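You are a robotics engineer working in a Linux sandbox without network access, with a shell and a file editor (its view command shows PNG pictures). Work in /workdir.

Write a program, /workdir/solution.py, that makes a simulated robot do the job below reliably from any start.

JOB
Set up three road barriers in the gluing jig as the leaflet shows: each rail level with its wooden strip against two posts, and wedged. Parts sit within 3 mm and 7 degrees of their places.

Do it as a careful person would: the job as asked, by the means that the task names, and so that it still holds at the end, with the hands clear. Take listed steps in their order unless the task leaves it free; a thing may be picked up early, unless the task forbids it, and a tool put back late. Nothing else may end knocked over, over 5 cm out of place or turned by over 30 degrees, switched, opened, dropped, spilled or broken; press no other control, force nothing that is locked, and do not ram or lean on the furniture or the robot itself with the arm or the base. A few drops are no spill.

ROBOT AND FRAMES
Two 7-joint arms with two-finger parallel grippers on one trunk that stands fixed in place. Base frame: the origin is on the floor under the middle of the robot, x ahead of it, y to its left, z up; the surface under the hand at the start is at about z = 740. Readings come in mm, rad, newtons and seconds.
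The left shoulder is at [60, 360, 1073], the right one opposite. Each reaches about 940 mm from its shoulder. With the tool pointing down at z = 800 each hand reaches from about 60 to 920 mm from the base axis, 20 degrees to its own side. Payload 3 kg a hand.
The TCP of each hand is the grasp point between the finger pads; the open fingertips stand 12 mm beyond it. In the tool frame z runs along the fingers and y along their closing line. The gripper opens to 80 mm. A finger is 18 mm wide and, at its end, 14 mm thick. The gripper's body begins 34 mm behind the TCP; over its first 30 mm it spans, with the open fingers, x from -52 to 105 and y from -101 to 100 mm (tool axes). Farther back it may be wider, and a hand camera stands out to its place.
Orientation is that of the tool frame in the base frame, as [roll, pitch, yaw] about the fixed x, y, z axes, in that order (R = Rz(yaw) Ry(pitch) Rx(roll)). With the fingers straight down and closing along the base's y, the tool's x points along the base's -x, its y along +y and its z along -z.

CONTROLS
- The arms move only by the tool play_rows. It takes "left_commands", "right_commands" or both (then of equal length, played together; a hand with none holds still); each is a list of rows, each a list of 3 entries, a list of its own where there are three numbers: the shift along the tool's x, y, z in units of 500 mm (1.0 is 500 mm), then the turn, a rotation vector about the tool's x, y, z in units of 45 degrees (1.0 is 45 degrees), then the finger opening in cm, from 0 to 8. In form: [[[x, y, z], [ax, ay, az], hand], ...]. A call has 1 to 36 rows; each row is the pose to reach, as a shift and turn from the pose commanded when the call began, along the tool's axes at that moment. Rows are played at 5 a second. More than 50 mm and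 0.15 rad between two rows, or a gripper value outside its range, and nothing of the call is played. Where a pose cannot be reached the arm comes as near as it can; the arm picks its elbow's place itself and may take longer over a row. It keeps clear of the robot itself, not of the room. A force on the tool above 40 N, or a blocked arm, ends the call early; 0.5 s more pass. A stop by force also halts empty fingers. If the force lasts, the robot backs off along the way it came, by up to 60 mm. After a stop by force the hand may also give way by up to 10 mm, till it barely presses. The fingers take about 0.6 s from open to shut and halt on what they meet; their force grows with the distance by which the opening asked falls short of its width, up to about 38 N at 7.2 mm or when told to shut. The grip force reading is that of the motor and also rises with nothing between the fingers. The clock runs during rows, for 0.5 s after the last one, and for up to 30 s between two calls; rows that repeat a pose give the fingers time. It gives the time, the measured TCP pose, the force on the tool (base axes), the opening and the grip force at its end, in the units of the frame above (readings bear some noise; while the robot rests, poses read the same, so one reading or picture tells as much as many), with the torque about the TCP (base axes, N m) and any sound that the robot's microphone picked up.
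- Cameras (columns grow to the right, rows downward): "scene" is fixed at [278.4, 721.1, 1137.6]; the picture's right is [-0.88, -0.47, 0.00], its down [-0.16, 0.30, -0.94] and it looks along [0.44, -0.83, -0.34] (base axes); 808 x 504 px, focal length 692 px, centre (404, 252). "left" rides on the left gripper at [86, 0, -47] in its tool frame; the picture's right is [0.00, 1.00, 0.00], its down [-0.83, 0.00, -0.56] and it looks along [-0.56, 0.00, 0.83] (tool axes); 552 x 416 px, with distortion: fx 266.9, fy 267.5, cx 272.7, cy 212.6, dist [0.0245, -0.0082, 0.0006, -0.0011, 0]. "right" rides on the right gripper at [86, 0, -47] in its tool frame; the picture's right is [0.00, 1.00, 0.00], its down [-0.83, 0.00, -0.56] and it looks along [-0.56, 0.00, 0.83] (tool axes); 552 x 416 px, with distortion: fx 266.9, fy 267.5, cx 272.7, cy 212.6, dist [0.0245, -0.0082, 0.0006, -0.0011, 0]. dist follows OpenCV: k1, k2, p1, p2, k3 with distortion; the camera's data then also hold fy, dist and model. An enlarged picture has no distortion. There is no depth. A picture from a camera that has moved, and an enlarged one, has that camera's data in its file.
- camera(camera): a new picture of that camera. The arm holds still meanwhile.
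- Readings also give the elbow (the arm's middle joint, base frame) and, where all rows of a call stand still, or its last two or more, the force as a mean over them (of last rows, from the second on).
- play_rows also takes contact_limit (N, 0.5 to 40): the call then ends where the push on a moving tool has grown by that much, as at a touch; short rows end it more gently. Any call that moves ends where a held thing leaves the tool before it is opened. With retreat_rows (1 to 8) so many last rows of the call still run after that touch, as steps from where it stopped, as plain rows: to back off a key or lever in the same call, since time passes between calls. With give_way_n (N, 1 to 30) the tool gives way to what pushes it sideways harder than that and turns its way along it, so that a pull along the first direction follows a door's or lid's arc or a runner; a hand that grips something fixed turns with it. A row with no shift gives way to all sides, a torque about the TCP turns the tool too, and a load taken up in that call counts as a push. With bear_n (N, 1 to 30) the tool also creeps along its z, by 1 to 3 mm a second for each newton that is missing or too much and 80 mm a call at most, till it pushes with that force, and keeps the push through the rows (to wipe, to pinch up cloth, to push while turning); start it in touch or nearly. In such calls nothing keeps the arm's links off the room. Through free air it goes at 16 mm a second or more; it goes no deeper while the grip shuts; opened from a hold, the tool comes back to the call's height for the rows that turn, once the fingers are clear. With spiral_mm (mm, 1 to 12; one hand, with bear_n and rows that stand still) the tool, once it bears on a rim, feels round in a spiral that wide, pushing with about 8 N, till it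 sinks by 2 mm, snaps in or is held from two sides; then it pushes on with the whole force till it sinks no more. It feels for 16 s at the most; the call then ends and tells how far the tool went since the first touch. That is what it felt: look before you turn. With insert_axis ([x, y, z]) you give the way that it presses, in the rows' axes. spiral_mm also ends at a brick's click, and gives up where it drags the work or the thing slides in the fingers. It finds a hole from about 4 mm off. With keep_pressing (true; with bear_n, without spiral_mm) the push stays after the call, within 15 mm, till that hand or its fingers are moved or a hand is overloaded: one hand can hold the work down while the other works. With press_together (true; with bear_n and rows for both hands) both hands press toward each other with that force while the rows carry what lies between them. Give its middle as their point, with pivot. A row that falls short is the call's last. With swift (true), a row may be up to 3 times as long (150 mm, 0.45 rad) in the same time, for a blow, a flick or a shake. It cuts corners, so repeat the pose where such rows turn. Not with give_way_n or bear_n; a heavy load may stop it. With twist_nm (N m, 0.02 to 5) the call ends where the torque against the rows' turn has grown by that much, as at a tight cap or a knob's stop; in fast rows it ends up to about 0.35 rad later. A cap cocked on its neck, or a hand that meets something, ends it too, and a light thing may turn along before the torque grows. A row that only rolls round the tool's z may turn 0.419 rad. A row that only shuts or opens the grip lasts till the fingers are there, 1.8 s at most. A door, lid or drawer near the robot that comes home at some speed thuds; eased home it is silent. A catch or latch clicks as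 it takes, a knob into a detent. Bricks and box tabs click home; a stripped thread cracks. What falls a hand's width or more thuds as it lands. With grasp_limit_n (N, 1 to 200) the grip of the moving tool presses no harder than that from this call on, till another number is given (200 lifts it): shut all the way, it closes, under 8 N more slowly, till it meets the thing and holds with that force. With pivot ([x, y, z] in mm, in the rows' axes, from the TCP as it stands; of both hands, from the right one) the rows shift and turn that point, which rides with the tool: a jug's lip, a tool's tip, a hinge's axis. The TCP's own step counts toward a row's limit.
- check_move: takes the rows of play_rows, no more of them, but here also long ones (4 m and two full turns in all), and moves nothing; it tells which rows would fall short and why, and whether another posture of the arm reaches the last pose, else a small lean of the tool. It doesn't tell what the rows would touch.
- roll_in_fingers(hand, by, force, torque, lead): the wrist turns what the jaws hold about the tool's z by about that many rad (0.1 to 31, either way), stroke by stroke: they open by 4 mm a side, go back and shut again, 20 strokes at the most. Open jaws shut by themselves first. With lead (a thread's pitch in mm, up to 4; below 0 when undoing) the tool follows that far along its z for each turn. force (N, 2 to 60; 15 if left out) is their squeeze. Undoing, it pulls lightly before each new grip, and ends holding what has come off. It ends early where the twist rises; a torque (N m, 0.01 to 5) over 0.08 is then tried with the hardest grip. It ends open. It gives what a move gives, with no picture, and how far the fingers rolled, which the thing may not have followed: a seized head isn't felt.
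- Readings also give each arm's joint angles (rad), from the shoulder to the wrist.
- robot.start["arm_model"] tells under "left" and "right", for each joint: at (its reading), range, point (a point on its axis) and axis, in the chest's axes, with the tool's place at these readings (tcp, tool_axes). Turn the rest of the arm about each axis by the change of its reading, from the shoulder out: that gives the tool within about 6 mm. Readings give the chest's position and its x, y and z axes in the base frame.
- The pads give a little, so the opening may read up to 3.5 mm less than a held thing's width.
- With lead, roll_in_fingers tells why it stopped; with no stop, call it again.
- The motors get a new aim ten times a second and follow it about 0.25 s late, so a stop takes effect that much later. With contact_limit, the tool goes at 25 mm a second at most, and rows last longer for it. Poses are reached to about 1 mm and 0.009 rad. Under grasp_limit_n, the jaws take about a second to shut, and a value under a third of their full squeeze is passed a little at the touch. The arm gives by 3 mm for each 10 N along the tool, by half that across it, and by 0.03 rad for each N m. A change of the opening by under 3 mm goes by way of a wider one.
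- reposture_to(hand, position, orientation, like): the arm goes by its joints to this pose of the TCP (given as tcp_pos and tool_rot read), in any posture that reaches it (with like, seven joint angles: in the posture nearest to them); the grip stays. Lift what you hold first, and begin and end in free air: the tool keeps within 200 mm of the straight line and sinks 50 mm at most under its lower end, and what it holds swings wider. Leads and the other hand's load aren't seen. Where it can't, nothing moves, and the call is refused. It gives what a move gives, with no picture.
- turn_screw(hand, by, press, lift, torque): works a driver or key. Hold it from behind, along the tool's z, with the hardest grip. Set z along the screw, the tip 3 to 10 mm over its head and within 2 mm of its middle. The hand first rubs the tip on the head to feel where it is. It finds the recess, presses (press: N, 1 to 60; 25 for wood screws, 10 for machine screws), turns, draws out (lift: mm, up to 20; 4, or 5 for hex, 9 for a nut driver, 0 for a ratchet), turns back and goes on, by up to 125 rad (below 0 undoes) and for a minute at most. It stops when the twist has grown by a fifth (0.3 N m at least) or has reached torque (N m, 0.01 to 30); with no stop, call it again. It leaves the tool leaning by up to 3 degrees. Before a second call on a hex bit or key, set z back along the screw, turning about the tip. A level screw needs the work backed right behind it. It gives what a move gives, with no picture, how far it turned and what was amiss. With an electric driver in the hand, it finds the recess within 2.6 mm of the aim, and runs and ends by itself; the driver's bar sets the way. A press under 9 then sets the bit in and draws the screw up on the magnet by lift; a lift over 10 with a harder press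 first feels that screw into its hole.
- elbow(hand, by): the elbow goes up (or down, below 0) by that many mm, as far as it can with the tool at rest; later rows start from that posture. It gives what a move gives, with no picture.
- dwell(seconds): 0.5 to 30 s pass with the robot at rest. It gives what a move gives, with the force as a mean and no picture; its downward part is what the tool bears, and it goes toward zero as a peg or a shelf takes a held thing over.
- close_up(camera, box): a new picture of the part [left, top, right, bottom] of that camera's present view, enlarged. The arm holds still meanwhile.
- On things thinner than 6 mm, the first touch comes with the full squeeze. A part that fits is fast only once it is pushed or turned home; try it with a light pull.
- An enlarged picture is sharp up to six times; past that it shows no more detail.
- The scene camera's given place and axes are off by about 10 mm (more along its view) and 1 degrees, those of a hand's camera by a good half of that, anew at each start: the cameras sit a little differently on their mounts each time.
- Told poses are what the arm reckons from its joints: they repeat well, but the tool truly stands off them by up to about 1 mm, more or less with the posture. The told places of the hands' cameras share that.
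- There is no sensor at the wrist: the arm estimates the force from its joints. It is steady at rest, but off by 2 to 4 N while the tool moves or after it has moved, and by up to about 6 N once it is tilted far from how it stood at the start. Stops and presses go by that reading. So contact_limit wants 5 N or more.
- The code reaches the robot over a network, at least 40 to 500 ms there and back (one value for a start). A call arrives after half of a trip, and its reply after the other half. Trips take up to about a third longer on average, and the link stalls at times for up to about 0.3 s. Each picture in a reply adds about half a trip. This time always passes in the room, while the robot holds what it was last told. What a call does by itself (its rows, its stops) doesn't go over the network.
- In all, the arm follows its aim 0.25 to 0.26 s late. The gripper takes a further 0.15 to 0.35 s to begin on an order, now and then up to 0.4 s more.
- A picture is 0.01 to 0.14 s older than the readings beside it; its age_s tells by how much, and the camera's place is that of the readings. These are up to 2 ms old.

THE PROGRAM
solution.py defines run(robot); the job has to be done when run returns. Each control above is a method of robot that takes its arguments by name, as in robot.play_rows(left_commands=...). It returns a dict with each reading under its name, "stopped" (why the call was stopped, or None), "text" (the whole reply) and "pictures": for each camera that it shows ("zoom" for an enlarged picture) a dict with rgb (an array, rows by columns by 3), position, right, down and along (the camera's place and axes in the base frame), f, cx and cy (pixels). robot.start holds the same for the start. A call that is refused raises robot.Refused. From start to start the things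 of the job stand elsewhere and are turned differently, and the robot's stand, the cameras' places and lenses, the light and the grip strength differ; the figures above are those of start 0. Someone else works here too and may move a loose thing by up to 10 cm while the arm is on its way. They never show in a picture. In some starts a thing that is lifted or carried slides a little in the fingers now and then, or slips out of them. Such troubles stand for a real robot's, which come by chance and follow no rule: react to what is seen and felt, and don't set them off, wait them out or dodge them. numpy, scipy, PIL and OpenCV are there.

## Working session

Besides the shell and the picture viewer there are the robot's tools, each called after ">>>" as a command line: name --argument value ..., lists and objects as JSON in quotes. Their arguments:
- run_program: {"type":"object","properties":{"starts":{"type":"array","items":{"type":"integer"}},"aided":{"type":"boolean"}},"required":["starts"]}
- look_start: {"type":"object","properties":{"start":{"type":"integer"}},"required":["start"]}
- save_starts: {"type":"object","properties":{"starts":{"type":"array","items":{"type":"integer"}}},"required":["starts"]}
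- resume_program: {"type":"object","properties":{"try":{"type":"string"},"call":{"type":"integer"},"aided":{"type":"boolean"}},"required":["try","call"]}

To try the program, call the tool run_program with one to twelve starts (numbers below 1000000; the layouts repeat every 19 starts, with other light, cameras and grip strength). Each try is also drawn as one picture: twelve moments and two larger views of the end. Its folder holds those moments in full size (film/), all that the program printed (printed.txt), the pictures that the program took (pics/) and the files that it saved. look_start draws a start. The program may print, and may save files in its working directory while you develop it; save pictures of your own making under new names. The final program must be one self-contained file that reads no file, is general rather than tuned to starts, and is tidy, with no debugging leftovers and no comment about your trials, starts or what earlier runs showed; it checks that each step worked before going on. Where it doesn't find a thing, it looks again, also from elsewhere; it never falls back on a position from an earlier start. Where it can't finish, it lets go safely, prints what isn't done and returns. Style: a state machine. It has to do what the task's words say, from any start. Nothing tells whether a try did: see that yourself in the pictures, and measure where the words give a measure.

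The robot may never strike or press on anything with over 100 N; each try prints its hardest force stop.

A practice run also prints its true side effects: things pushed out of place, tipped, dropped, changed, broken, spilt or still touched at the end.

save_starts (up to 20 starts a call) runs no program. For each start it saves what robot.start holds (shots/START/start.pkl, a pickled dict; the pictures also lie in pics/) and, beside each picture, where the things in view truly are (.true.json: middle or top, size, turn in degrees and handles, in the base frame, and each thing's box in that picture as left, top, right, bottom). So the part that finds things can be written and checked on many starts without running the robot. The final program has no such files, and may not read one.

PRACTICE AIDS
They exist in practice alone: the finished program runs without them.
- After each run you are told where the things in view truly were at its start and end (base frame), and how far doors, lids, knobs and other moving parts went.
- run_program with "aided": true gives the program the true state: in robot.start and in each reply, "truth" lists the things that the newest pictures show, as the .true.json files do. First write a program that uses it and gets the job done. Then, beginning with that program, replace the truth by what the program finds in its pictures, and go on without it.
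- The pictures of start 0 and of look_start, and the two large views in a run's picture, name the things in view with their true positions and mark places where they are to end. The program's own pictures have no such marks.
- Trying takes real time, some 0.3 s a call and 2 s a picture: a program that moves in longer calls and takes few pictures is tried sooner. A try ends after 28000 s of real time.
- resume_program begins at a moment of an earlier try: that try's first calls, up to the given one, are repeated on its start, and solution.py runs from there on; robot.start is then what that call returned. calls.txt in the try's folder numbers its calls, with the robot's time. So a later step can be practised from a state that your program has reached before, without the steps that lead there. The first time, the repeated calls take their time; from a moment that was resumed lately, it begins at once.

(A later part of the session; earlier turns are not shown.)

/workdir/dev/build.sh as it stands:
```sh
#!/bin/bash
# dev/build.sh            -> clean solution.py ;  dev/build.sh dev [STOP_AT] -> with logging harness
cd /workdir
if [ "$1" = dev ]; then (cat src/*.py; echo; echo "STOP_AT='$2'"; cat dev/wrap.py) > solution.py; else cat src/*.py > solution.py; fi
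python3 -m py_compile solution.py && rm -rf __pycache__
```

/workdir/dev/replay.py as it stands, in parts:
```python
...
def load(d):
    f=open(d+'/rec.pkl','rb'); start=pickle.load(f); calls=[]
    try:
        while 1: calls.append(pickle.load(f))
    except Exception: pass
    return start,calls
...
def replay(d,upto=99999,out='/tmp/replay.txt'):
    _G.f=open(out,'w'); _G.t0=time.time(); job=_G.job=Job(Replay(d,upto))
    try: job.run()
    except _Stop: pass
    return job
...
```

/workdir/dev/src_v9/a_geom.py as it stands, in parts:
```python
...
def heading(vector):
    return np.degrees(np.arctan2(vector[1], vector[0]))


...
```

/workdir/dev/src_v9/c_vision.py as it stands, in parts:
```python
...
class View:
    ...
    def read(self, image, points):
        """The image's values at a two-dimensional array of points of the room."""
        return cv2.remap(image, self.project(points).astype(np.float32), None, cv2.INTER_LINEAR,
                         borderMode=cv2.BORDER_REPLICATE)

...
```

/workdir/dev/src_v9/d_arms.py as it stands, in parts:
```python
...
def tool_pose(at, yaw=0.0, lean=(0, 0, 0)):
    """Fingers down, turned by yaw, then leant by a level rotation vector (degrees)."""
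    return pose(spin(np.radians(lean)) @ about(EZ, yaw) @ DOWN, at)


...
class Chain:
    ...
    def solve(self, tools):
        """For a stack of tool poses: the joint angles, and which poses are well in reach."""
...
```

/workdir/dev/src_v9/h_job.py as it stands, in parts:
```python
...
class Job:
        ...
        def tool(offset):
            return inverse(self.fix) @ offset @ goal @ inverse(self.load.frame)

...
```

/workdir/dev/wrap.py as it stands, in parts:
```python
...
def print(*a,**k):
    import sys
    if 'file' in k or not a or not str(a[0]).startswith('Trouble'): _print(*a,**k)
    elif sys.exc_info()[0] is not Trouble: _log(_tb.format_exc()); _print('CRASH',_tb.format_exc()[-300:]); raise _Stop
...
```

```bash
cd /workdir; cat src/c_vision.py
```

```text
# ---------------------------------------------------------------- pictures

COLOURS = ("red", "blue", "dark", "wood", "paper")

# How stiffly a fit is tied to its first pose: three shifts, then three turns.
FREE = np.diag([0.02, 0.02, 0.02, 5.0, 5.0, 5.0])
FLAT = np.diag([0.02, 0.02, 1e5, 1e9, 1e9, 5.0])
SLIDING = np.diag([0.4, 0.4, 400, 3e7, 3e7, 3e3])
STEADY = np.diag([0.4, 0.4, 0.4, 3e4, 3e4, 3e4])
UNTURNED = np.diag([0.02, 0.02, 0.02, 1e9, 1e9, 1e9])


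def ramp(values, zero, one):
    return np.clip((values - zero) / (one - zero), 0, 1)


def camera_pose(picture):
    u, _, v = np.linalg.svd(np.array([picture["right"], picture["down"], picture["along"]]).T)
    return pose(u @ v, picture["position"])


def colour_cast(rgb):
    """The tint of the grey bench in a picture."""
    pixels = cv2.blur(rgb, (5, 5))[::4, ::4].reshape(-1, 3) + 1.0
    tints = (pixels / pixels.mean(1, keepdims=True))[pixels.mean(1) > 60]
    cast = np.ones(3)
    for width in (0.25, 0.1, 0.05):
        near = np.abs(tints - cast).max(1) < width
        cast = np.median(tints[near], axis=0) if near.any() else cast
    return cast


class View:
    """An undistorted picture with its camera's pose and the parts of the robot that were in the way."""

    def __init__(self, picture, hand, mount, cast, blockers):
        self.hand, self.cast, self.blockers = hand, cast, blockers
        self.rgb, self.f = np.asarray(picture["rgb"], np.uint8), float(picture["f"])
        self.centre = np.array([picture["cx"], picture["cy"]]) - 0.5
        if "dist" in picture:
            plain, lens = (np.array([[self.f, 0, self.centre[0]], [0, f, self.centre[1]], [0, 0, 1]])
                           for f in (self.f, picture["fy"]))
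            maps = cv2.initUndistortRectifyMap(lens, np.array(picture["dist"], float), None, plain,
                                               self.rgb.shape[1::-1], cv2.CV_32FC1)
            self.rgb = cv2.remap(self.rgb, *maps, cv2.INTER_LINEAR, borderMode=cv2.BORDER_REPLICATE)
        self.size = np.array(self.rgb.shape[1::-1])
        self.told = camera_pose(picture)
        self.frame = self.told @ mount
        self.tone = cv2.GaussianBlur(16 * np.sqrt(self.rgb + np.float32(8)), (0, 0), 0.8)
        self._colours, self._layers = None, {}

    @property
    def eye(self):
        return self.frame[:3, 3]

    def without_blockers(self):
        self.blockers = []
        return self

    def project(self, points):
        seen = (points - self.eye) @ self.frame[:3, :3]
        return self.centre + self.f * seen[..., :2] / np.maximum(seen[..., 2:], 1e-3)

    def scale(self, points):
        """Pixels for each mm at these points."""
        return self.f / np.maximum((points - self.eye) @ self.frame[:3, 2], 20.0)

    def covers(self, pixels, border=3):
        return ((pixels > border) & (pixels < self.size - 1 - border)).all(-1)

    def ground(self, pixels, height):
        """Where the rays through these pixels come down to a height."""
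        flat = (np.asarray(pixels, float) - self.centre) / self.f
        rays = flat @ self.frame[:3, :2].T + self.frame[:3, 2]
        return self.eye + rays * (height - self.eye[2]) / np.minimum(rays[..., 2:], -0.05)

    def read(self, image, points):
        """The image's values at a two-dimensional array of points of the room."""
        return cv2.remap(image, self.project(points).astype(np.float32), None, cv2.INTER_LINEAR,
                         borderMode=cv2.BORDER_REPLICATE)

    def open_to(self, points, others=()):
        """Which points lie in the picture with nothing known in front of them."""
        clear = self.covers(self.project(points))
        for things, grow in ((self.blockers, 0.8), (others, -0.4)):
            for thing in things:
                if clear.any():
                    clear[clear] = ~thing.hides(points[clear], self.eye, grow)
        return clear

    @property
    def colours(self):
        """For each material, how much each pixel looks like it, from 0 to 255."""
        if self._colours is None:
            r, g, b = cv2.split(cv2.GaussianBlur(self.rgb / self.cast.astype(np.float32), (0, 0), 0.8))
            light, warmth = np.percentile(g[::4, ::4], 70), (r - b) / (r + b + 40)
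            redness, yellowness = (r - g) / (r + g + 30), (g - b) / (np.abs(r - b) + 10)
            greenness = ramp((g - np.maximum(r, b)) / (g + 30), 0.04, 0.1)
            masks = {
                "red": ramp(redness, 0.18, 0.3) * ramp(redness - yellowness, 0.1, 0.18),
                "blue": ramp(warmth, -0.17, -0.27),
                "dark": ramp(r / light, 0.58, 0.3) * ramp(np.abs(warmth), 0.34, 0.22) * (1 - greenness),
                "wood": ramp(warmth, 0.08, 0.13) * ramp(redness, 0.3, 0.22) * ramp(redness, -0.02, 0.0),
                "paper": ramp(g / light, 0.85, 1.1) * ramp(warmth, 0.0, 0.02) * ramp(warmth, 0.13, 0.09),
                "cloth": np.maximum(greenness, ramp(redness, 0.17, 0.24) * ramp(redness - yellowness, 0.16, 0.1)),
            }
            self._colours = {name: (255 * mask).astype(np.uint8) for name, mask in masks.items()}
        return self._colours

    def layers(self, shrink):
        """A smaller stack of images: edges in eight directions, then the materials' colours."""
        if shrink not in self._layers:
            size = tuple(int(n) for n in np.round(self.size / shrink))
            tone = cv2.resize(self.tone, size, interpolation=cv2.INTER_AREA)
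            dx, dy = (cv2.Sobel(tone, -1, *order, scale=0.125) for order in ((1, 0), (0, 1)))
            cos, sin = (dx * dx - dy * dy).sum(2), 2 * (dx * dy).sum(2)
            power = np.hypot(cos, sin) + 1e-6
            edges = [np.maximum((cos * np.cos(angle) + sin * np.sin(angle)) / power, 0) ** 3 * power / (power + 50)
                     for angle in np.arange(8, dtype=np.float32) * np.float32(np.pi / 4)]
            edges = [cv2.blur(cv2.dilate(edge, np.ones((3, 3))), (3, 3)) for edge in edges]
            colours = [cv2.resize(self.colours[name], size, interpolation=cv2.INTER_AREA) / np.float32(255)
                       for name in COLOURS]
            stack = np.array(edges + colours, np.float32)
            stack[:, cv2.resize(self.outline(self.blockers), size) > 0] = 0.25
            stack[:, [0, -1]] = stack[:, :, [0, -1]] = 0.25
            self._layers = {shrink: stack}
        return self._layers[shrink]

    def outline(self, things, grow=1):
        """A mask of the pixels that these things cover."""
        mask = np.zeros(self.rgb.shape[:2], np.uint8)
        for thing in things:
            for solid in thing.shape.solids:
                corners = carry(thing.frame, solid.corners)
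                if ((corners - self.eye) @ self.frame[:3, 2]).min() > 5:
                    cv2.fillConvexPoly(mask, cv2.convexHull(self.project(corners).round().astype(np.int32)), 1)
        return cv2.dilate(mask, np.ones((2 * grow + 1, 2 * grow + 1), np.uint8))


class Edges:
    """The points on a thing's edges that face a camera, and the material that shows to either side."""

    def __init__(self, thing, view, gap, most=10000):
        shape, eye = thing.shape, carry(inverse(thing.frame), view.eye)
        chosen = np.argsort(np.arange(len(shape.points)) * 0.618034 % 1)[:most]
        points, along = shape.points[chosen], shape.along[chosen]
        across = cross(along, unit(points - eye))
        facing = (np.linalg.norm(across, axis=1) > 0.25) & ~shape.hides(points, eye)
        points, along, across = points[facing], along[facing], unit(across[facing])
        self.sides = np.stack([shape.shows(points + way * gap * across, eye) for way in (-1, 1)], axis=1)
        self.points = carry(thing.frame, points)
        self.along, self.across = along @ thing.frame[:3, :3].T, across @ thing.frame[:3, :3].T
        self.view, self.gap = view, gap
        self.colours = [name for name in COLOURS if name in shape.materials]

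    def keep(self, chosen):
        self.points, self.along, self.across, self.sides = (
            values[chosen] for values in (self.points, self.along, self.across, self.sides))

    @property
    def probes(self):
        return self.points[:, None] + self.gap * np.array([[-1], [1]]) * self.across[:, None]

    @property
    def weights(self):
        """Outlines count fully, creases less, and those of the rail's rounded faces hardly."""
        creases = np.where(np.isin(self.sides[:, 0], ("blue", "brown")), 0.08, 0.4)
        return np.where(self.sides[:, 0] != self.sides[:, 1], 1.0, creases)

    def search(self, reach):
        """How far across each edge the picture's best matching edge lies, in mm, and its strength."""
        view, pixel = self.view, 1 / self.view.scale(self.points)[:, None]
        half = int(max(3, reach / np.median(pixel)))
        steps = np.arange(-half - 2, half + 3)
        lines = self.points[:, None] + (steps * pixel)[..., None] * self.across[:, None]
        tone = sum(view.read(view.tone, lines + (way * pixel * self.along)[:, None]) for way in (-2, 0, 2)) / 3
        slope = np.linalg.norm(tone[:, 2:] - tone[:, :-2], axis=2) / 2
        before, here, after = slope[:, :-2], slope[:, 1:-1], slope[:, 2:]
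        merit = (here >= before) * (here > after) * here / (here + 8) * np.exp(-(steps[2:-2] / half) ** 2)
        for name in self.colours:
            way = np.diff((self.sides == name).astype(int), axis=1)
            share = view.read(view.colours[name], lines) / 255
            merit = merit * np.where(way != 0, 0.3 + np.maximum(way * (share[:, 4:] - share[:, :-4]), -0.25), 1)
        best = np.arange(len(merit)), merit.argmax(1)
        nudge = (before[best] - after[best]) / np.minimum(2 * (before[best] - 2 * here[best] + after[best]), -1e-6)
        return (steps[2:-2][best[1]] + np.clip(nudge, -0.5, 0.5)) * pixel[:, 0], here[best] * (merit[best] > 0)


def measure(thing, view, reach, others=()):
    """Edge points in the thing's frame, the normals of the planes in which the camera sees them, and weights."""
    edges = Edges(thing, view, 1.2 / view.scale(thing.middle))
    edges.keep(view.open_to(edges.points, others))
    if len(edges.points) < 5:
        return np.zeros((0, 3)), np.zeros((0, 3)), np.zeros(0)
    offsets, strengths = edges.search(reach)
    normals = unit(cross(edges.along, edges.points + offsets[:, None] * edges.across - view.eye))
    return carry(inverse(thing.frame), edges.points), normals, edges.weights * ramp(strengths, 2.0, 6.0)


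def fit(thing, views, reaches, hold=FREE, others=()):
    """The thing, moved so that its edges lie on those in the views; hold ties it to its present pose."""
    first, frame = thing, thing.frame
    for reach in reaches:
        parts = []
        for view in views:
            points, normals, weights = measure(thing.at(frame), view, reach, others)
            blur = np.hypot(0.12, 0.45 / view.scale(carry(frame, points)))
            parts.append((points, normals, normals @ view.eye, weights * (0.2 / blur) ** 2, blur))
        points, normals, offsets, weights, blur = (np.concatenate(values) for values in zip(*parts))
        for width in (1.0, 0.5, 0.25, 0.15):
            placed, middle = carry(frame, points), carry(frame, thing.shape.middle)
            errors = (placed * normals).sum(1) - offsets
            trust = weights / (1 + (errors / np.maximum(width * reach, blur)) ** 2)
            slopes = np.hstack([normals, cross(placed - middle, normals)])
            gone = np.r_[middle - first.middle, rotvec(frame[:3, :3] @ first.frame[:3, :3].T)]
            step = np.linalg.solve((slopes.T * trust) @ slopes + hold + 10 * FREE,
                                   -(slopes.T * trust) @ errors - hold @ gone)
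            frame = shift(*step[:3]) @ turned(frame, spin(step[3:]), middle)
    return thing.at(frame)


def judge(thing, views, others=()):
    """How well the views bear a thing out (0 to 1), and the largest share of it that one of them shows."""
    merits, shares = [], []
    for view in views:
        pixel = 1 / view.scale(thing.middle)
        edges = Edges(thing, view, max(0.6, 1.5 * pixel))
        clear = view.open_to(edges.points, others)
        if clear.sum() < 10:
            continue
        edges.keep(clear)
        offsets, strengths = edges.search(1.2)
        found = ramp(strengths, 1.5, 4.0) * np.exp(-(offsets / (0.35 + pixel)) ** 2)
        looks = np.concatenate([view.read(view.colours[name], edges.probes)[edges.sides == name] / 255
                                for name in edges.colours] + [[0.5]])
        merits.append(np.average(found, weights=edges.weights) * ramp(looks.mean(), 0.05, 0.65))
        shares.append(clear.mean())
    return (np.average(merits, weights=shares), max(shares)) if shares else (0.0, 0.0)


def sweep(kind, views, turns, spots, slack, resting=False, count=4):
    """Tries a shape in every turn with its middle at (or, resting, above) every spot; gives the best matches."""
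    shape, found = SHAPES[kind], []
    centre = spots.mean(0)
    for turn in turns:
        lift = -EZ * ((shape.corners - shape.middle) @ turn[2]).min() * resting
        thing, merit = Thing(kind, pose(turn, centre + lift - turn @ shape.middle)), 0
        for view in views:
            stack = view.layers(max(1.0, round(2 * slack * float(view.scale(centre)) / 1.5) / 2))
            edges = Edges(thing, view, slack, 220)
            run = view.project(edges.points + 0.1 * edges.along) - view.project(edges.points)
            layers = [np.round(np.arctan2(run[:, 0], -run[:, 1]) / (np.pi / 8)).astype(int) % 8]
            points, weights = [edges.points], [edges.weights / max(edges.weights.sum(), 1)]
            own = max(np.isin(edges.sides, edges.colours).sum(), 1)
            for name in edges.colours:
                inside = (edges.sides == name).ravel()
                points.append(edges.probes.reshape(-1, 3))
                layers.append(np.full(len(inside), 8 + COLOURS.index(name)))
                weights.append(np.where(inside, 1, -0.5 * inside.sum() / max((~inside).sum(), 1)) / own)
            merit = merit + read_layers(view, stack, np.vstack(points), np.concatenate(layers),
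                                        spots - centre) @ np.concatenate(weights).astype(np.float32)
        found.append((merit.max(), thing.at(shift(*spots[merit.argmax()] - centre) @ thing.frame)))
    return [thing for _, thing in sorted(found, key=lambda pair: -pair[0])[:count]]


def read_layers(view, stack, points, layers, moves):
    """For each move of the points, what each point's own layer holds where the point is seen."""
    size = np.array(stack.shape[:0:-1])
    zoom = size / view.size
    lens = np.vstack([np.c_[np.diag(view.f * zoom), (view.centre + 0.5) * zoom], EZ]) @ view.frame[:3, :3].T
    own, moved_by = (lens @ (points - view.eye).T).astype(np.float32), (lens @ moves.T).astype(np.float32)
    seen = own[:, None] + moved_by[:, :, None]
    depth = np.maximum(seen[2], 1)
    column, row = (np.clip(seen[k] / depth, 0, size[k] - 1).astype(np.int32) for k in (0, 1))
    return stack.ravel()[(layers.astype(np.int32) * np.int32(size[1]) + row) * np.int32(size[0]) + column]


def grid(centre, reach, step, axes=np.eye(3)):
    """Spots around a centre, as far as the reach along each axis."""
    return centre + block(*(step * np.arange(-(r // step), r // step + 1) for r in reach)) @ axes


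def yaws(rests, angles):
    return [about(EZ, angle) @ rest for rest in rests for angle in angles]


def better(*findings):
    return max(findings, key=lambda finding: finding[1])


def end_shift(rail, views, others):
    """How far a rail has to go along its length to end where its colours end."""
    tips = rail.shape.skin[np.abs(rail.shape.skin[:, 1]) > 65][::3]
    probes = np.vstack([tips, tips + 40 * np.sign(tips) * EY])
    shifts = np.arange(-38.0, 39)
    merits = -0.15 * np.abs(shifts)
    for view in views:
        points = probes[view.open_to(carry(rail.frame, probes), others)]
        if len(points):
            eye = carry(inverse(rail.frame), view.eye)
            shown = np.array([rail.shape.shows(points - y * EY, eye - y * EY) for y in shifts])
            for name, weight in (("blue", 1.0), ("dark", 0.5)):
                own = view.outline([thing for thing in others if name in thing.shape.materials]) == 0
                votes = own * (view.colours[name] / np.float32(255) - np.float32(0.4))
                merits += weight * (shown == name) @ view.read(votes, carry(rail.frame, points)[None])[0]
    return shifts[merits.argmax()]


def shows_face(rail, view):
    """Whether a view shows a rail's blue front, or its light strip between two dark bands; a shadow has neither."""
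    bands = carry(rail.frame, [[(-1, y, -8.5), (3.3, y, 0), (-1, y, 8.5)] for y in range(-95, 96, 10)])
    light = view.read(view.rgb, bands).mean(2) + 8
    banded = view.open_to(bands[:, 1]) & (light[:, 1] > 2 * light[:, ::2].max(1))
    return banded.mean() > 0.25 or view.read(view.colours["blue"], rail.skin[None, ::7]).mean() > 10


def best_fit(guesses, views, reaches, hold=FREE, others=()):
    """Fits each guess; gives the best result and its merit."""
    fitted = [fit(guess, views, reaches, hold, others) for guess in guesses]
    best, merit = better(*((thing, judge(thing, views, others)[0]) for thing in fitted))
    slid = end_shift(best, views, others) if best.kind == "rail" and merit > 0.3 else 0
    if abs(slid) > 1:
        other = fit(best.at(best.frame @ shift(y=slid)), views, (2, 1, 0.6), hold, others)
        other_merit = judge(other, views, others)[0]
        if other_merit > merit - 0.06:
            return other, other_merit
    return best, merit
```

```bash
cd /workdir; cat dev/wrap.py | head -120; cat dev/lib.py; cat dev/b_plan.py; cat dev/states.sh dev/brief.sh dev/ed.py
```

```text
# ======== development harness
import pickle as _pk, time as _tm, traceback as _tb, zlib as _zl
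np.set_printoptions(suppress=True, precision=2, linewidth=220)
_KINDS={'large barrier post':'post','large barrier rail':'rail','red wedge':'wedge','finished sample barrier':'sample','gluing jig':'jig','post board':'post board','rail board':'rail board','barrier leaflet':'leaflet'}
class _Stop(BaseException): pass
class _G: f=None; n=0; t0=0; truth=[]; job=None; t=0
def _log(*a): print('%3d %4.0f'%(_G.n,_tm.time()-_G.t0),*a,file=_G.f,flush=True)
def _desc(t):
    if t is None: return 'None'
    s='%s %s tilt %.1f yaw %.1f'%(t.kind,t.middle.round(1),tilt(t.frame),heading(t.frame[:,1])-90)
    c=[(np.linalg.norm(np.array(u['centre'])-t.middle),i) for i,u in enumerate(_G.truth) if _KINDS.get(u['name'])==t.kind]
    if c:
        u=_G.truth[min(c)[1]]; s+=' | true d %.1f tilt %s yaw %s'%(min(c)[0],u['tilt'],u['yaw']+90)
    return s
class _Rec:
    def __init__(s,r):
        s.r=r; s.start=r.start; s.Refused=r.Refused; s.f=open('rec.pkl','wb'); _pk.dump(dict(r.start),s.f); _G.truth=r.start.get('truth',[])
    def __getattr__(s,name):
        def call(**k):
            out=getattr(s.r,name)(**k); _G.n+=1; _G.truth=out.get('truth',_G.truth)
            o=dict(out); o['pictures']={c:dict(p,rgb=cv2.imencode('.png',p['rgb'])[1]) for c,p in out.get('pictures',{}).items()}
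            _pk.dump((name,k,o),s.f); s.f.flush()
            if out.get('stopped') and 'as was asked' not in out['stopped']: _log('STOP',out['stopped'][:110])
            if name=='elbow': _log('ELBOW',k['hand'],out[k['hand']+'_elbow'],np.round(out[k['hand']+'_joint angles'],1),np.round(out[k['hand']+'_tcp_pos']))
            for l in out.get('text','').split('\n'):
                if name!='elbow' and ('sound' in l or 'short' in l or 'reach' in l): _log('SAID',l[:160])
            return out
        return call
def _hook(cls,name,fmt,before=False):
    f=getattr(cls,name)
    def g(self,*a,**k):
        if before: _log(fmt(self,*a))
        r=f(self,*a,**k)
        if not before:
            m=fmt(self,r,*a)
            if m: _log('  ',m)
        return r
    g.__name__=name; setattr(cls,name,g)
def _state(n):
    def fmt(self):
        if n==STOP_AT: raise _Stop
        p=self.plan
        return n.upper()+(' %s %s cost %.0f grip %s w%.0f open %.0f lean %.0f place %s goal %s%s'%(p.hand,_desc(p.part),p.cost,p.grip.frame[:3,3].round(0),p.grip.width,p.opening,180-tilt(p.part.frame@p.grip.frame),p.place,p.goal[:3,3].round(0),' HANDOVER' if p.taker else ' SLIDE' if getattr(p,'sliding',0) else '') if n=='fetch' else '')
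    return fmt
for _n in 'calibrate find_fixtures survey search choose clear_before_jig draw_jig fetch slide_clear hand_over set_down set_in verify inspect recover take_stock put_away unload finish'.split(): hasattr(Job,_n) and _hook(Job,_n,_state(_n),True)
_bf=best_fit
def best_fit(guesses,views,*a,**k):
    r=_bf(guesses,views,*a,**k)
    import sys
    who=sys._getframe(1).f_code.co_name
    if who not in('refit','tried','find_in') and not(who=='look_over_jig' and r[1]<.1) and not(who=='sight_jig' and r[1]>.6): _log('    ',who,'%.2f'%r[1],_desc(r[0]),'moved %.1f %.1f'%miss(r[0].kind,r[0].frame,guesses[0].frame))
    return r
_hook(Bench,'recognise',lambda s,r,kind,v,p,*a:'recognise %s at %s: %.2f %s'%(kind,p.mean(0).round(),r[1],_desc(r[0])))
_hook(Bench,'find_in',lambda s,r,seat,*a:r[1]>.1 and (r[1]<.68 or not sits_at(r[0],seat.frame)) and 'find_in %.2f %s'%(r[1],_desc(r[0])))
_hook(Job,'measure_load',lambda s,r,v:'load %d %.2f %s'%(len(v),judge(r,v,s.bench.things())[0],_desc(r)))
_hook(Job,'recheck',lambda s,r,h,p:'recheck %s %.2f %s'%(r,judge(p,p.views[-1:],s.bench.things(p))[0],_desc(p)))
_hook(Rig,'feel',lambda s,r,h,g,l:'feel %s %s short %s F %s w %.1f'%(h,r and s.readings['stopped'][:60],(s.reading(h)-g[-1])[:3,3].round(1),s.force(h),s.width(h)))
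_hook(Rig,'shut',lambda s,r,h:'shut %s -> %.1f F %s grip %s'%(h,s.width(h),s.force(h),s.readings[h+'_grasp_force']))
_hook(Rig,'untwist',lambda s,r,h:'untwist %s q %s off %.1f %.1f'%(h,np.round(s.readings[h+'_joint angles'],1),*apart(s.aims[h],UNTWIST_AT[h])))
_hook(Job,'settle_doubts',lambda s:'   doubts '+'; '.join(_desc(p) for p in s.bench.parts if p.doubtful),True)
_ti=Trouble.__init__
def _tinit(s,m): _log('TROUBLE',m); _ti(s,m)
Trouble.__init__=_tinit
_print=print
def print(*a,**k):
    import sys
    if 'file' in k or not a or not str(a[0]).startswith('Trouble'): _print(*a,**k)
    elif sys.exc_info()[0] is not Trouble: _log(_tb.format_exc()); _print('CRASH',_tb.format_exc()[-300:]); raise _Stop
def run(robot):
    _G.f=open('log.txt','w'); _G.t0=_tm.time(); job=_G.job=Job(_Rec(robot))
    try: job.run()
    except _Stop: pass
    except Exception: _log(_tb.format_exc()); print('CRASH',_tb.format_exc()[-300:])
    for t in job.bench.things(): _log('END',_desc(t),job.bench.place_of(t))
    for h,m in job.rig.mounts.items(): _log('mount',h,m[:3,3],np.degrees(rotvec(m[:3,:3])))
    print('real s',round(_tm.time()-_G.t0),'troubles',job.troubles,'wall',round(job.bench.wall))
# ---- cases for offline benchmarks
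_CASES=[None]
def _pt(t): return (t.kind,t.frame.copy())
def _pv(v): return dict(hand=v.hand,cast=v.cast,blockers=[_pt(t) for t in v.blockers],rgb=cv2.imencode('.png',v.rgb)[1],f=v.f,centre=v.centre,size=v.size,told=v.told,frame=v.frame.copy(),tool=v.tool.copy())
def _case(what,job,**k):
    if _CASES[0] is None: _CASES[0]=open('cases.pkl','wb')
    if _CASES[0]: _pk.dump(dict(k,what=what,n=_G.n,truth=_G.truth,table=job.bench.table,things=[_pt(t) for t in job.bench.things()]),_CASES[0]); _CASES[0].flush()
def _tap(name,fn):
    f=getattr(Job,name)
    def g(self,*a,**k):
        fn(self,*a); return f(self,*a,**k)
    g.__name__=name; setattr(Job,name,g)
_tap('measure_load',lambda s,views:_case('load',s,views=[_pv(v) for v in views],load=_pt(s.load)))
_z=Rig.zoom
def _zoom(self,hand,points,*a):
    import sys
    v=_z(self,hand,points,*a); fr=sys._getframe(1); who=fr.f_code.co_name; L=fr.f_locals
    if who=='recheck': _case(who,_G.job,views=[_pv(v)],index=_G.job.bench.things().index(L['part']),old=[_pv(u) for u in L['part'].views[-2:]])
    if who=='make_out': _case(who,_G.job,views=[_pv(v)],patch=points,kinds=L['kinds'])
    if who=='look_over_jig': _case(who,_G.job,views=[_pv(v)])
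    return v
Rig.zoom=_zoom
def _clock(s):
    if _tm.time()-_G.t0>3000: _print('DEV TIME LIMIT'); raise _Stop
_tap('choose',_clock); _tap('recover',_clock)
import sys,glob,pickle,time,os
exec(compile(''.join(open(f).read() for f in sorted(glob.glob(os.environ.get('SRC','/workdir/src')+'/*.py'))),'/workdir/dev/all.py','exec'))
open('/workdir/dev/all.py','w').write(''.join(open(f).read() for f in sorted(glob.glob(os.environ.get('SRC','/workdir/src')+'/*.py'))))
np.set_printoptions(suppress=True,precision=2,linewidth=200)
_dense={}
def draw(v,things,txt='',col=(0,255,255)):
    im=v.rgb.copy()
    for t in things:
        if id(t.shape) not in _dense: _dense[id(t.shape)]=Shape([(s.corners,s.material) for s in t.shape.solids],.3 if t.shape.radius<120 else 1.5,30)
        sh=_dense[id(t.shape)]
        p=sh.points[~sh.hides(sh.points,carry(inverse(t.frame),v.eye))]
        uv=v.project(carry(t.frame,p)); uv=uv[v.covers(uv,1)].round().astype(int)
        im[uv[:,1],uv[:,0]]=col
    cv2.putText(im,txt,(3,14),0,.5,(255,255,0))
    return im
def show(ims,cols=3,scale=1,out='/tmp/m.png'):
    ims=[cv2.resize(i if i.ndim==3 else np.dstack([i]*3),(int(552*scale),int(416*scale)),interpolation=cv2.INTER_AREA) for i in ims]
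    while len(ims)%cols: ims.append(ims[0]*0)
    cv2.imwrite(out,np.vstack([np.hstack(ims[i:i+cols]) for i in range(0,len(ims),cols)])[...,::-1])
KINDS={'large barrier post':'post','large barrier rail':'rail','red wedge':'wedge','finished sample barrier':'sample','gluing jig':'jig','post board':'post board','rail board':'rail board','barrier leaflet':'leaflet'}
def truths(s):
    seen={}
    for d in pickle.load(open(f'/workdir/runs/006_start{s}/log.pkl','rb')):
        for t in d['truth']:
            if 'centre' in t: seen[(t['name'],tuple(round(c/4) for c in t['centre']))]=t
    return list(seen.values())
def as_thing(t):
    k=KINDS[t['name']]; R=about(EZ,t['yaw']+90); th=Thing(k,pose(R,np.array(t['centre'])-R@SHAPES[k].middle)); th.tilt=t['tilt']
    if not t['tilt'] and k!='rail': th.frame[2,3]=t['foot_top_z'][0]
    return th
def old_mount(s,h):
    P=pickle.load(open(f'/workdir/runs/006_start{s}/cal.pk','rb')); h=h[0]
    return pose(spin(np.array([P[h+k] for k in 'abc'])/200),[P[h+k] for k in 'xyz'])
"""random dead-end test of the planner: b_plan.py job kind seed count [onjig]"""
exec(open('/workdir/dev/replay.py').read()); quiet()
name,kind,seed,count=sys.argv[1],sys.argv[2],int(sys.argv[3]),int(sys.argv[4]); onjig=len(sys.argv)>5
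job=restore(name); b=job.bench; job.leeway=0
for t in b.things(): t.shape=SHAPES[t.kind]
def dropped(t):
    t.frame[2,3]+=b.table+80-t.bottom
    while t.bottom>b.table+.01 and min(o.gaps(t.skin[::2]).min() for o in b.things())>.3: t.frame[2,3]-=.5
    return t
def scene(i):
    rng=np.random.default_rng(seed*1000+i)
    place=int(rng.choice([p for p in range(12) if PLACES[p][0]==kind]))
    b.parts=[Thing(PLACES[p][0],b.goal(p)) for p in range(place)]
    b.parts+=[Thing(k,b.fixtures[n].frame@f) for n,k,f in HOLDERS if k=='wedge'!=kind]
    b.failures=[]; b.cloth_give=6; job.set_downs=[]; job.moves=0
    while 1:
        rest=LYING[kind][rng.integers(len(LYING[kind]))]
        R=about(EZ,rng.uniform(0,360))@rest
        if onjig: R=spin(rng.normal(0,.3 if kind!='rail' else .05,3))@R; at=b.jig.middle+rng.uniform(-110,110,3)
        else: at=np.array([rng.uniform(430,b.jig.middle[0]+130),b.jig.middle[1]+rng.uniform(-400,450),0])
        t=dropped(Thing(kind,pose(R,at-R@SHAPES[kind].middle)))
        if np.linalg.norm(b.cloth[:,:2]-t.middle[:2],axis=1).min()<30 or t.middle[0]>830: continue
        if onjig:
            near=[o for o in b.things() if np.linalg.norm(o.middle-t.middle)<o.shape.radius+t.shape.radius+40]
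            P=np.vstack([o.skin for o in near]); P=P[(np.linalg.norm(P-t.middle,axis=1)<t.shape.radius+60)&(P[:,2]>b.table+5)]
            for k in range(700):
                u=t.at(shift(*rng.normal(0,1.2,3)-(0,0,.5))@turned(t.frame,spin(rng.normal(0,1,3)*(.05 if kind!='rail' else .012)+(kind=='rail')*t.frame[:3,1]*rng.normal(0,.08)),t.middle))
                Q=P[np.linalg.norm(P-u.middle,axis=1)<t.shape.radius]
                if u.middle[2]<t.middle[2] and u.bottom>b.table and(not len(Q) or u.gaps(Q).min()>0): t=u
        if onjig or abs(b.floor([t.middle])[0,2]-t.bottom)<1: break
    b.parts.append(t); return t,place
if __name__=='__main__' and count:
  for i in eval(os.environ.get("ONLY","range(count)")):
    t,place=scene(i); s='%2d place %d %s:'%(i,place,_desc(t)); t0=time.time(); _G.t0=t0
    for step in range(16):
        try: job.choose()
        except Trouble: s+=' DEAD'; break
        p=job.plan; s+=' %s%s%d'%(p.hand[0],'' if p.part is t else '*'+p.part.kind,p.cost)+('>t%d'%tilt(p.goal) if p.place is None else '')
        if p.place is not None:
            p.part.frame=b.goal(p.place)
            if len(b.empty_places())<12-place: break
            continue
        f=p.goal
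        if p.sliding: s+='S'; p.part.frame=f; continue
        if p.part.kind!='rail' and tilt(f)<45: f=pose(about(EZ,heading(f[:,0])),(*f[:2,3],b.table))
        elif np.allclose(f[2,:3],p.part.frame[2,:3]) or p.part.kind=='rail' and abs(f[2,2])>.9:
            s+='='
        p.part.frame=f; job.set_downs.append((p.part.kind,p.part.middle))
    else: s+=' LOOP'
    print(s,'%.0fs'%(time.time()-t0),flush=True)
#!/bin/bash
for d in "$@"; do echo "== $d"; grep -E '^ *[0-9]+ +[0-9]+ (FETCH|TROUBLE|SURVEY|SEARCH|INSPECT|UNLOAD|PUT|STOP|SAID|Traceback)' $d/log.txt | sed -E 's/ +/ /g; s/\[ /[/g; s/ \]/]/g; s/\.[0-9]?([] ])/\1/g; s/ tilt [0-9]+ yaw [-0-9]+ cost/ cost/; s/ goal \[[^]]*\]//; s/\| true //; s/^ ?([0-9]+) [0-9]+ /\1 /; s/FETCH //; s/ tilt 0 yaw -?[0-9]+//; s/ grip .* open/ open/; s/ lean 0//' | cut -c1-150; done
#!/bin/bash
# brief.sh runs/xxx [from] [to] : log without the chatter
awk -v a=${2:-0} -v b=${3:-99999} '$1+0>=a && $1+0<=b || $1!~/^[0-9]+$/' $1/log.txt | grep -v -E 'match_jig 0\.[6-9]|sight_j|END|mount|CHOOSE|VERIFY|SET_IN' | sed -E 's/stopped in row ([0-9]+) \([a-z ]+\): the force on the tool changed */TOUCH\1 /; s/ +/ /g; s/\[ /[/g; s/ \]/]/g' | cut -c1-200
def sub(f,*pairs):
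    import glob
    p=glob.glob(f'/workdir/src/{f}_*.py')[0] if len(f)==1 else f
    s=open(p).read()
    for a,b in zip(pairs[::2],pairs[1::2]):
        assert s.count(a)==1,(s.count(a),a)
        s=s.replace(a,b)
    open(p,'w').write(s)
def between(f,a,b,new):
    import glob
    p=glob.glob(f'/workdir/src/{f}_*.py')[0]; s=open(p).read()
    assert s.count(a)==1,(s.count(a),a)
    i=s.index(a); j=s.index(b,i+1); open(p,'w').write(s[:i]+new+s[j:])
```

```bash
cd /workdir; export OMP_NUM_THREADS=1; cat > /tmp/t1.py <<'E'
exec(open('/workdir/dev/replay.py').read())
job=pickle.load(open('/workdir/data/jobs/cal_022_start13.job','rb'))
ch=job.rig.chains['left']
np.set_printoptions(precision=2,suppress=True)
print(ch.points, ch.tool[:3,3]); print(ch.low,ch.high)
print([np.linalg.norm(ch.points[i+1]-ch.points[i]).round() for i in range(6)], np.linalg.norm(ch.tool[:3,3]-ch.points[6]))
for lean in (0,10,20,30,38,47,55,60,68):
    xs=np.arange(700,1200,5.)
    T=[tool_pose((x,331,770),0,(0,-lean,0)) for x in xs]
    j,r=ch.solve(T)
    print(lean, xs[r].max() if r.any() else None, j[r][-1] if r.any() else None, T[0][:3,2])
for k,t in job.bench.fixtures.items(): print(k,t.frame[:3,3],heading(t.frame[:,0]))
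E
python3 /tmp/t1.py; ls runs/024_start32
```

```text
[[  60.1  360.1 1072.9]
 [  60.1  360.1 1072.9]
 [   5.5  360.8 1384.2]
 [  86.5  353.5 1398.4]
 [ 459.4  322.3 1279.2]
 [ 459.4  322.3 1279.2]
 [ 547.2  315.3 1172.3]] [ 547.3  315.3 1072.3]
[-2.71 -1.58 -2.86  0.72 -2.66 -0.4  -3.35] [2.71 1.58 2.86 2.84 2.66 2.92 1.78]
[np.float64(0.0), np.float64(316.0), np.float64(83.0), np.float64(393.0), np.float64(0.0), np.float64(139.0)] 100.0000499999875
0 850.0 [0.04 1.26 0.   0.81 0.   1.07 0.04] [ 0.  0. -1.]
10 885.0 [ 0.04  1.32  0.    0.75 -0.01  0.89  0.04] [ 0.17  0.   -0.98]
20 910.0 [ 0.04  1.34  0.    0.78 -0.02  0.67  0.05] [ 0.34  0.   -0.94]
30 930.0 [ 0.03  1.38  0.    0.78 -0.04  0.46  0.06] [ 0.5   0.   -0.87]
38 940.0 [ 0.03  1.42  0.    0.78 -0.07  0.28  0.09] [ 0.62  0.   -0.79]
47 945.0 [ 0.02  1.47  0.    0.77 -0.17  0.08  0.19] [ 0.73  0.   -0.68]
55 930.0 [ 0.1   1.45  0.    0.89  0.5  -0.17 -0.43] [ 0.82  0.   -0.57]
60 935.0 [ 0.08  1.53  0.    0.8   0.27 -0.24 -0.23] [ 0.87  0.   -0.5 ]
68 None None [ 0.93  0.   -0.37]
jig [639.88  29.53 740.35] -0.11670666162087269
calls.txt
cases.pkl
film
film.png
log.txt
pics
printed.txt
rec.pkl
solution.py
```

```bash
cd /workdir; ls shots | tr '\n' ' '; ls runs | tail -12 | tr '\n' ' '; python3 - <<'E'
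import json,glob
for s in range(19):
    T={}
    for f in glob.glob(f'shots/{s}/pics/*.true.json'):
        d=json.load(open(f))
        L=d if isinstance(d,list) else d.get('things',d)
        for t in L:
            if 'centre' in t: T[(t['name'],tuple(round(c/5) for c in t['centre']))]=t
    P=[t['centre'] for t in T.values() if t['name']=='large barrier post']
    W=[t['centre'] for t in T.values() if t['name']=='red wedge']
    R=[t['centre'] for t in T.values() if t['name']=='large barrier rail']
    J=[(t['centre'],t['yaw']) for t in T.values() if t['name']=='gluing jig']
    f=lambda L:' '.join('%d,%d'%(p[0],p[1]) for p in sorted(L))
    print(s,'J',[(round(c[0]),round(c[1]),y) for c,y in J],'P',f(P),'W',f(W),'R',f(R))
E
```

```text
0 1 10 11 12 13 14 15 16 17 18 2 3 4 5 6 7 8 9 022_start16 022_start18 022_start36 023_start13 024_start20 024_start21 024_start24 024_start26 024_start32 024_start33 024_start34 024_start35 0 J [(740, -120, -90.0)] P 602,284 654,135 740,153 810,153 815,257 819,334 W 673,80 738,80 756,83 R 612,-476 679,-441 747,-397
1 J [(740, -70, -90.0)] P 568,366 599,215 697,381 740,203 776,382 797,196 W 644,115 710,140 828,134 R 556,-260 697,-352 741,-344
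2 J [(690, -70, -90.0)] P 575,242 610,311 680,322 690,203 790,359 831,202 W 565,69 665,141 731,120 R 563,-363 649,-372 694,-369
3 J [(649, -67, -94.0)] P 483,293 514,212 629,362 640,203 727,189 747,332 W 461,181 677,112 788,134 R 457,-323 603,-376 648,-379
4 J [(640, -70, -90.0)] P 456,138 570,203 640,203 699,389 724,325 763,208 W 520,125 613,134 697,175 R 541,-382 595,-345 640,-347
5 J [(690, 30, -90.0)] P 530,355 608,290 690,286 697,349 756,364 789,270 W 538,186 663,199 735,182 R 555,-203 653,-250 698,-251
6 J [(690, -70, -90.0)] P 465,202 535,133 690,203 697,341 769,330 788,208 W 612,73 674,82 714,110 R 501,-343 646,-355 690,-363
7 J [(640, -70, -90.0)] P 460,98 517,271 639,313 640,203 710,203 780,220 W 590,142 670,152 743,149 R 462,-299 600,-339 645,-337
8 J [(640, -70, -90.0)] P 506,349 570,203 611,382 645,236 733,376 775,242 W 573,130 638,130 774,161 R 477,-262 603,-345 648,-346
9 J [(690, -120, -90.0)] P 589,169 591,280 689,326 690,153 760,188 785,248 W 638,34 709,50 823,71 R 528,-493 557,-345 695,-425
10 J [(640, -70, -90.0)] P 542,213 577,371 622,299 640,203 715,395 740,194 W 573,130 638,130 794,172 R 464,-285 534,-313 645,-355
11 J [(790, -20, -90.0)] P 633,183 673,313 750,420 792,266 860,253 860,327 W 729,211 754,132 853,180 R 666,-166 750,-305 795,-305
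12 J [(673, -114, 75.0)] P 502,80 623,306 695,328 720,149 765,287 803,142 W 592,55 688,80 808,73 R 545,-382 650,-405 724,-498
13 J [(640, 30, -90.0)] P 517,287 528,385 640,303 665,401 710,303 897,329 W 501,224 617,181 693,179 R 521,-241 603,-259 648,-259
14 J [(640, -120, -90.0)] P 440,121 519,220 612,198 630,131 630,333 707,164 W 558,51 638,80 733,61 R 487,-422 597,-432 642,-435
15 J [(690, -20, -90.0)] P 575,228 633,357 676,266 760,327 805,400 838,239 W 602,151 731,131 789,119 R 562,-307 650,-305 695,-305
16 J [(690, -20, -90.0)] P 520,213 596,243 651,384 678,257 752,411 819,262 W 593,147 732,147 813,195 R 528,-322 654,-290 699,-292
17 J [(790, -170, -90.0)] P 601,101 670,63 719,159 771,277 790,103 860,103 W 598,4 788,30 853,30 R 667,-407 727,-320 795,-455
18 J [(690, -120, -90.0)] P 536,290 588,135 690,153 731,340 789,127 832,192 W 593,54 694,20 753,80 R 537,-397 647,-414 690,-364
```

```bash
cd /workdir; dev/states.sh runs/024_start32 | head -40; dev/brief.sh runs/024_start32 268 300 | head -50
```

```text
== runs/024_start32
97 SURVEY
156 left post [664 401 767] d 0 cost 3 open 36 place 0
181 left post [517 286 765] tilt 11 yaw 27 d 2 cost 7 open 36 lean 11 place 1
204 left post [640 303 767] d 0 cost 4 open 36 place 2
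227 left post [710 303 767] d 0 cost 4 open 36 place 3
250 left post [527 384 766] tilt 20 yaw -189 d 1 cost 6 open 36 lean 21 place 4
275 left post [897 329 759] d 0 cost 62 open 25 lean 30 place None
279 SEARCH
308 SURVEY
555 TROUBLE no post can be brought to its place
576 SURVEY
845 TROUBLE no post can be brought to its place
865 SURVEY
269 479 load 2 0.78 post [588.4 -39.9 776.7] tilt 0.3 yaw -0.1 | true d 0.8 tilt 0 yaw 180.0
271 484 feel left False short [0.3 -0.1 0.2] F [-1. -1. -0.9] w 30.1
275 495 FETCH left post [897.7 329.5 759.1] tilt 0.0 yaw -247.1 | true d 0.8 tilt 0 yaw 113.0 cost 62 grip [12. 0. 35.] w11 open 25 lean 30 place None goal [440. 20. 741.]
279 502 update 0.00 post [897.7 329.5 759.1] tilt 0.0 yaw -247.1 | true d 97.3 tilt 0 yaw 113.0 moved 0.0 0.0
279 505 recognise post at [898. 329. 752.]: 0.08 post [924.4 304.8 752.8] tilt 112.0 yaw 15.8 | true d 75.6 tilt 0 yaw 113.0
279 505 recheck False 0.83 post [897.7 329.5 759.1] tilt 0.0 yaw -247.1 | true d 97.3 tilt 0 yaw 113.0
279 505 SEARCH
282 509 update 0.93 wedge [693.6 179.2 767.4] tilt 0.2 yaw -66.2 | true d 1.5 tilt 0 yaw -66.0 moved 0.8 0.1
282 509 recheck True 0.83 wedge [693.6 179.2 767.4] tilt 0.2 yaw -66.2 | true d 1.5 tilt 0 yaw -66.0
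283 513 recognise post at [682. 521. 753.]: 0.37 post [656.9 509.1 755.9] tilt 103.5 yaw -248.7 | true d 382.2 tilt 0 yaw 113.0
284 516 recognise post at [793. 493. 753.]: 0.27 post [805. 475.1 752.8] tilt 112.0 yaw -180.2 | true d 238.6 tilt 0 yaw 113.0
285 520 recognise post at [646. 159. 753.]: 0.49 post [611.7 166.8 759.1] tilt 0.0 yaw 4.5 | true d 79.8 tilt 0 yaw 0.0
286 523 recognise post at [899. 413. 753.]: 0.36 post [888.5 428.4 755.9] tilt 103.5 yaw -230.5 | true d 144.4 tilt 0 yaw 113.0
287 527 recognise post at [724. 159. 753.]: 0.42 post [703. 134.9 766.9] tilt 118.1 yaw 12.2 | true d 38.4 tilt 0 yaw 180.0
288 533 recognise post at [838. 386. 753.]: 0.27 post [845. 402.8 755.9] tilt 103.5 yaw -261.8 | true d 166.3 tilt 0 yaw 113.0
288 533 doubts 
291 537 update 0.98 wedge [694. 178.8 767.4] tilt 0.2 yaw -66.3 | true d 1.7 tilt 0 yaw -66.0 moved 0.6 0.1
291 537 recheck True 0.56 wedge [694. 178.8 767.4] tilt 0.2 yaw -66.3 | true d 1.7 tilt 0 yaw -66.0
292 558 recognise post at [643. 165. 753.]: 0.36 post [610.5 166.9 759.1] tilt 0.0 yaw 0.5 | true d 80.5 tilt 0 yaw 0.0
293 572 recognise post at [724. 164. 753.]: 0.49 post [736.9 150.8 777.9] tilt 93.6 yaw -94.1 | true d 55.0 tilt 0 yaw 180.0
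294 584 recognise post at [798. 492. 753.]: 0.27 post [794.8 510.5 763.2] tilt 83.2 yaw 61.6 | true d 268.9 tilt 0 yaw 113.0
294 584 doubts post [736.9 150.8 777.9] tilt 93.6 yaw -94.1 | true d 55.0 tilt 0 yaw 180.0
298 625 recognise post at [738. 158. 778.]: 0.25 post [702.2 124. 768.7] tilt 114.5 yaw 14.6 | true d 28.7 tilt 0 yaw 180.0
```

```bash
cd /workdir; awk 'length>120' src/*.py; dev/build.sh dev; df -h . | tail -1; du -sh runs
```

```text
/dev/vda        252G   13G   69G  16% /
9.1G	runs
```

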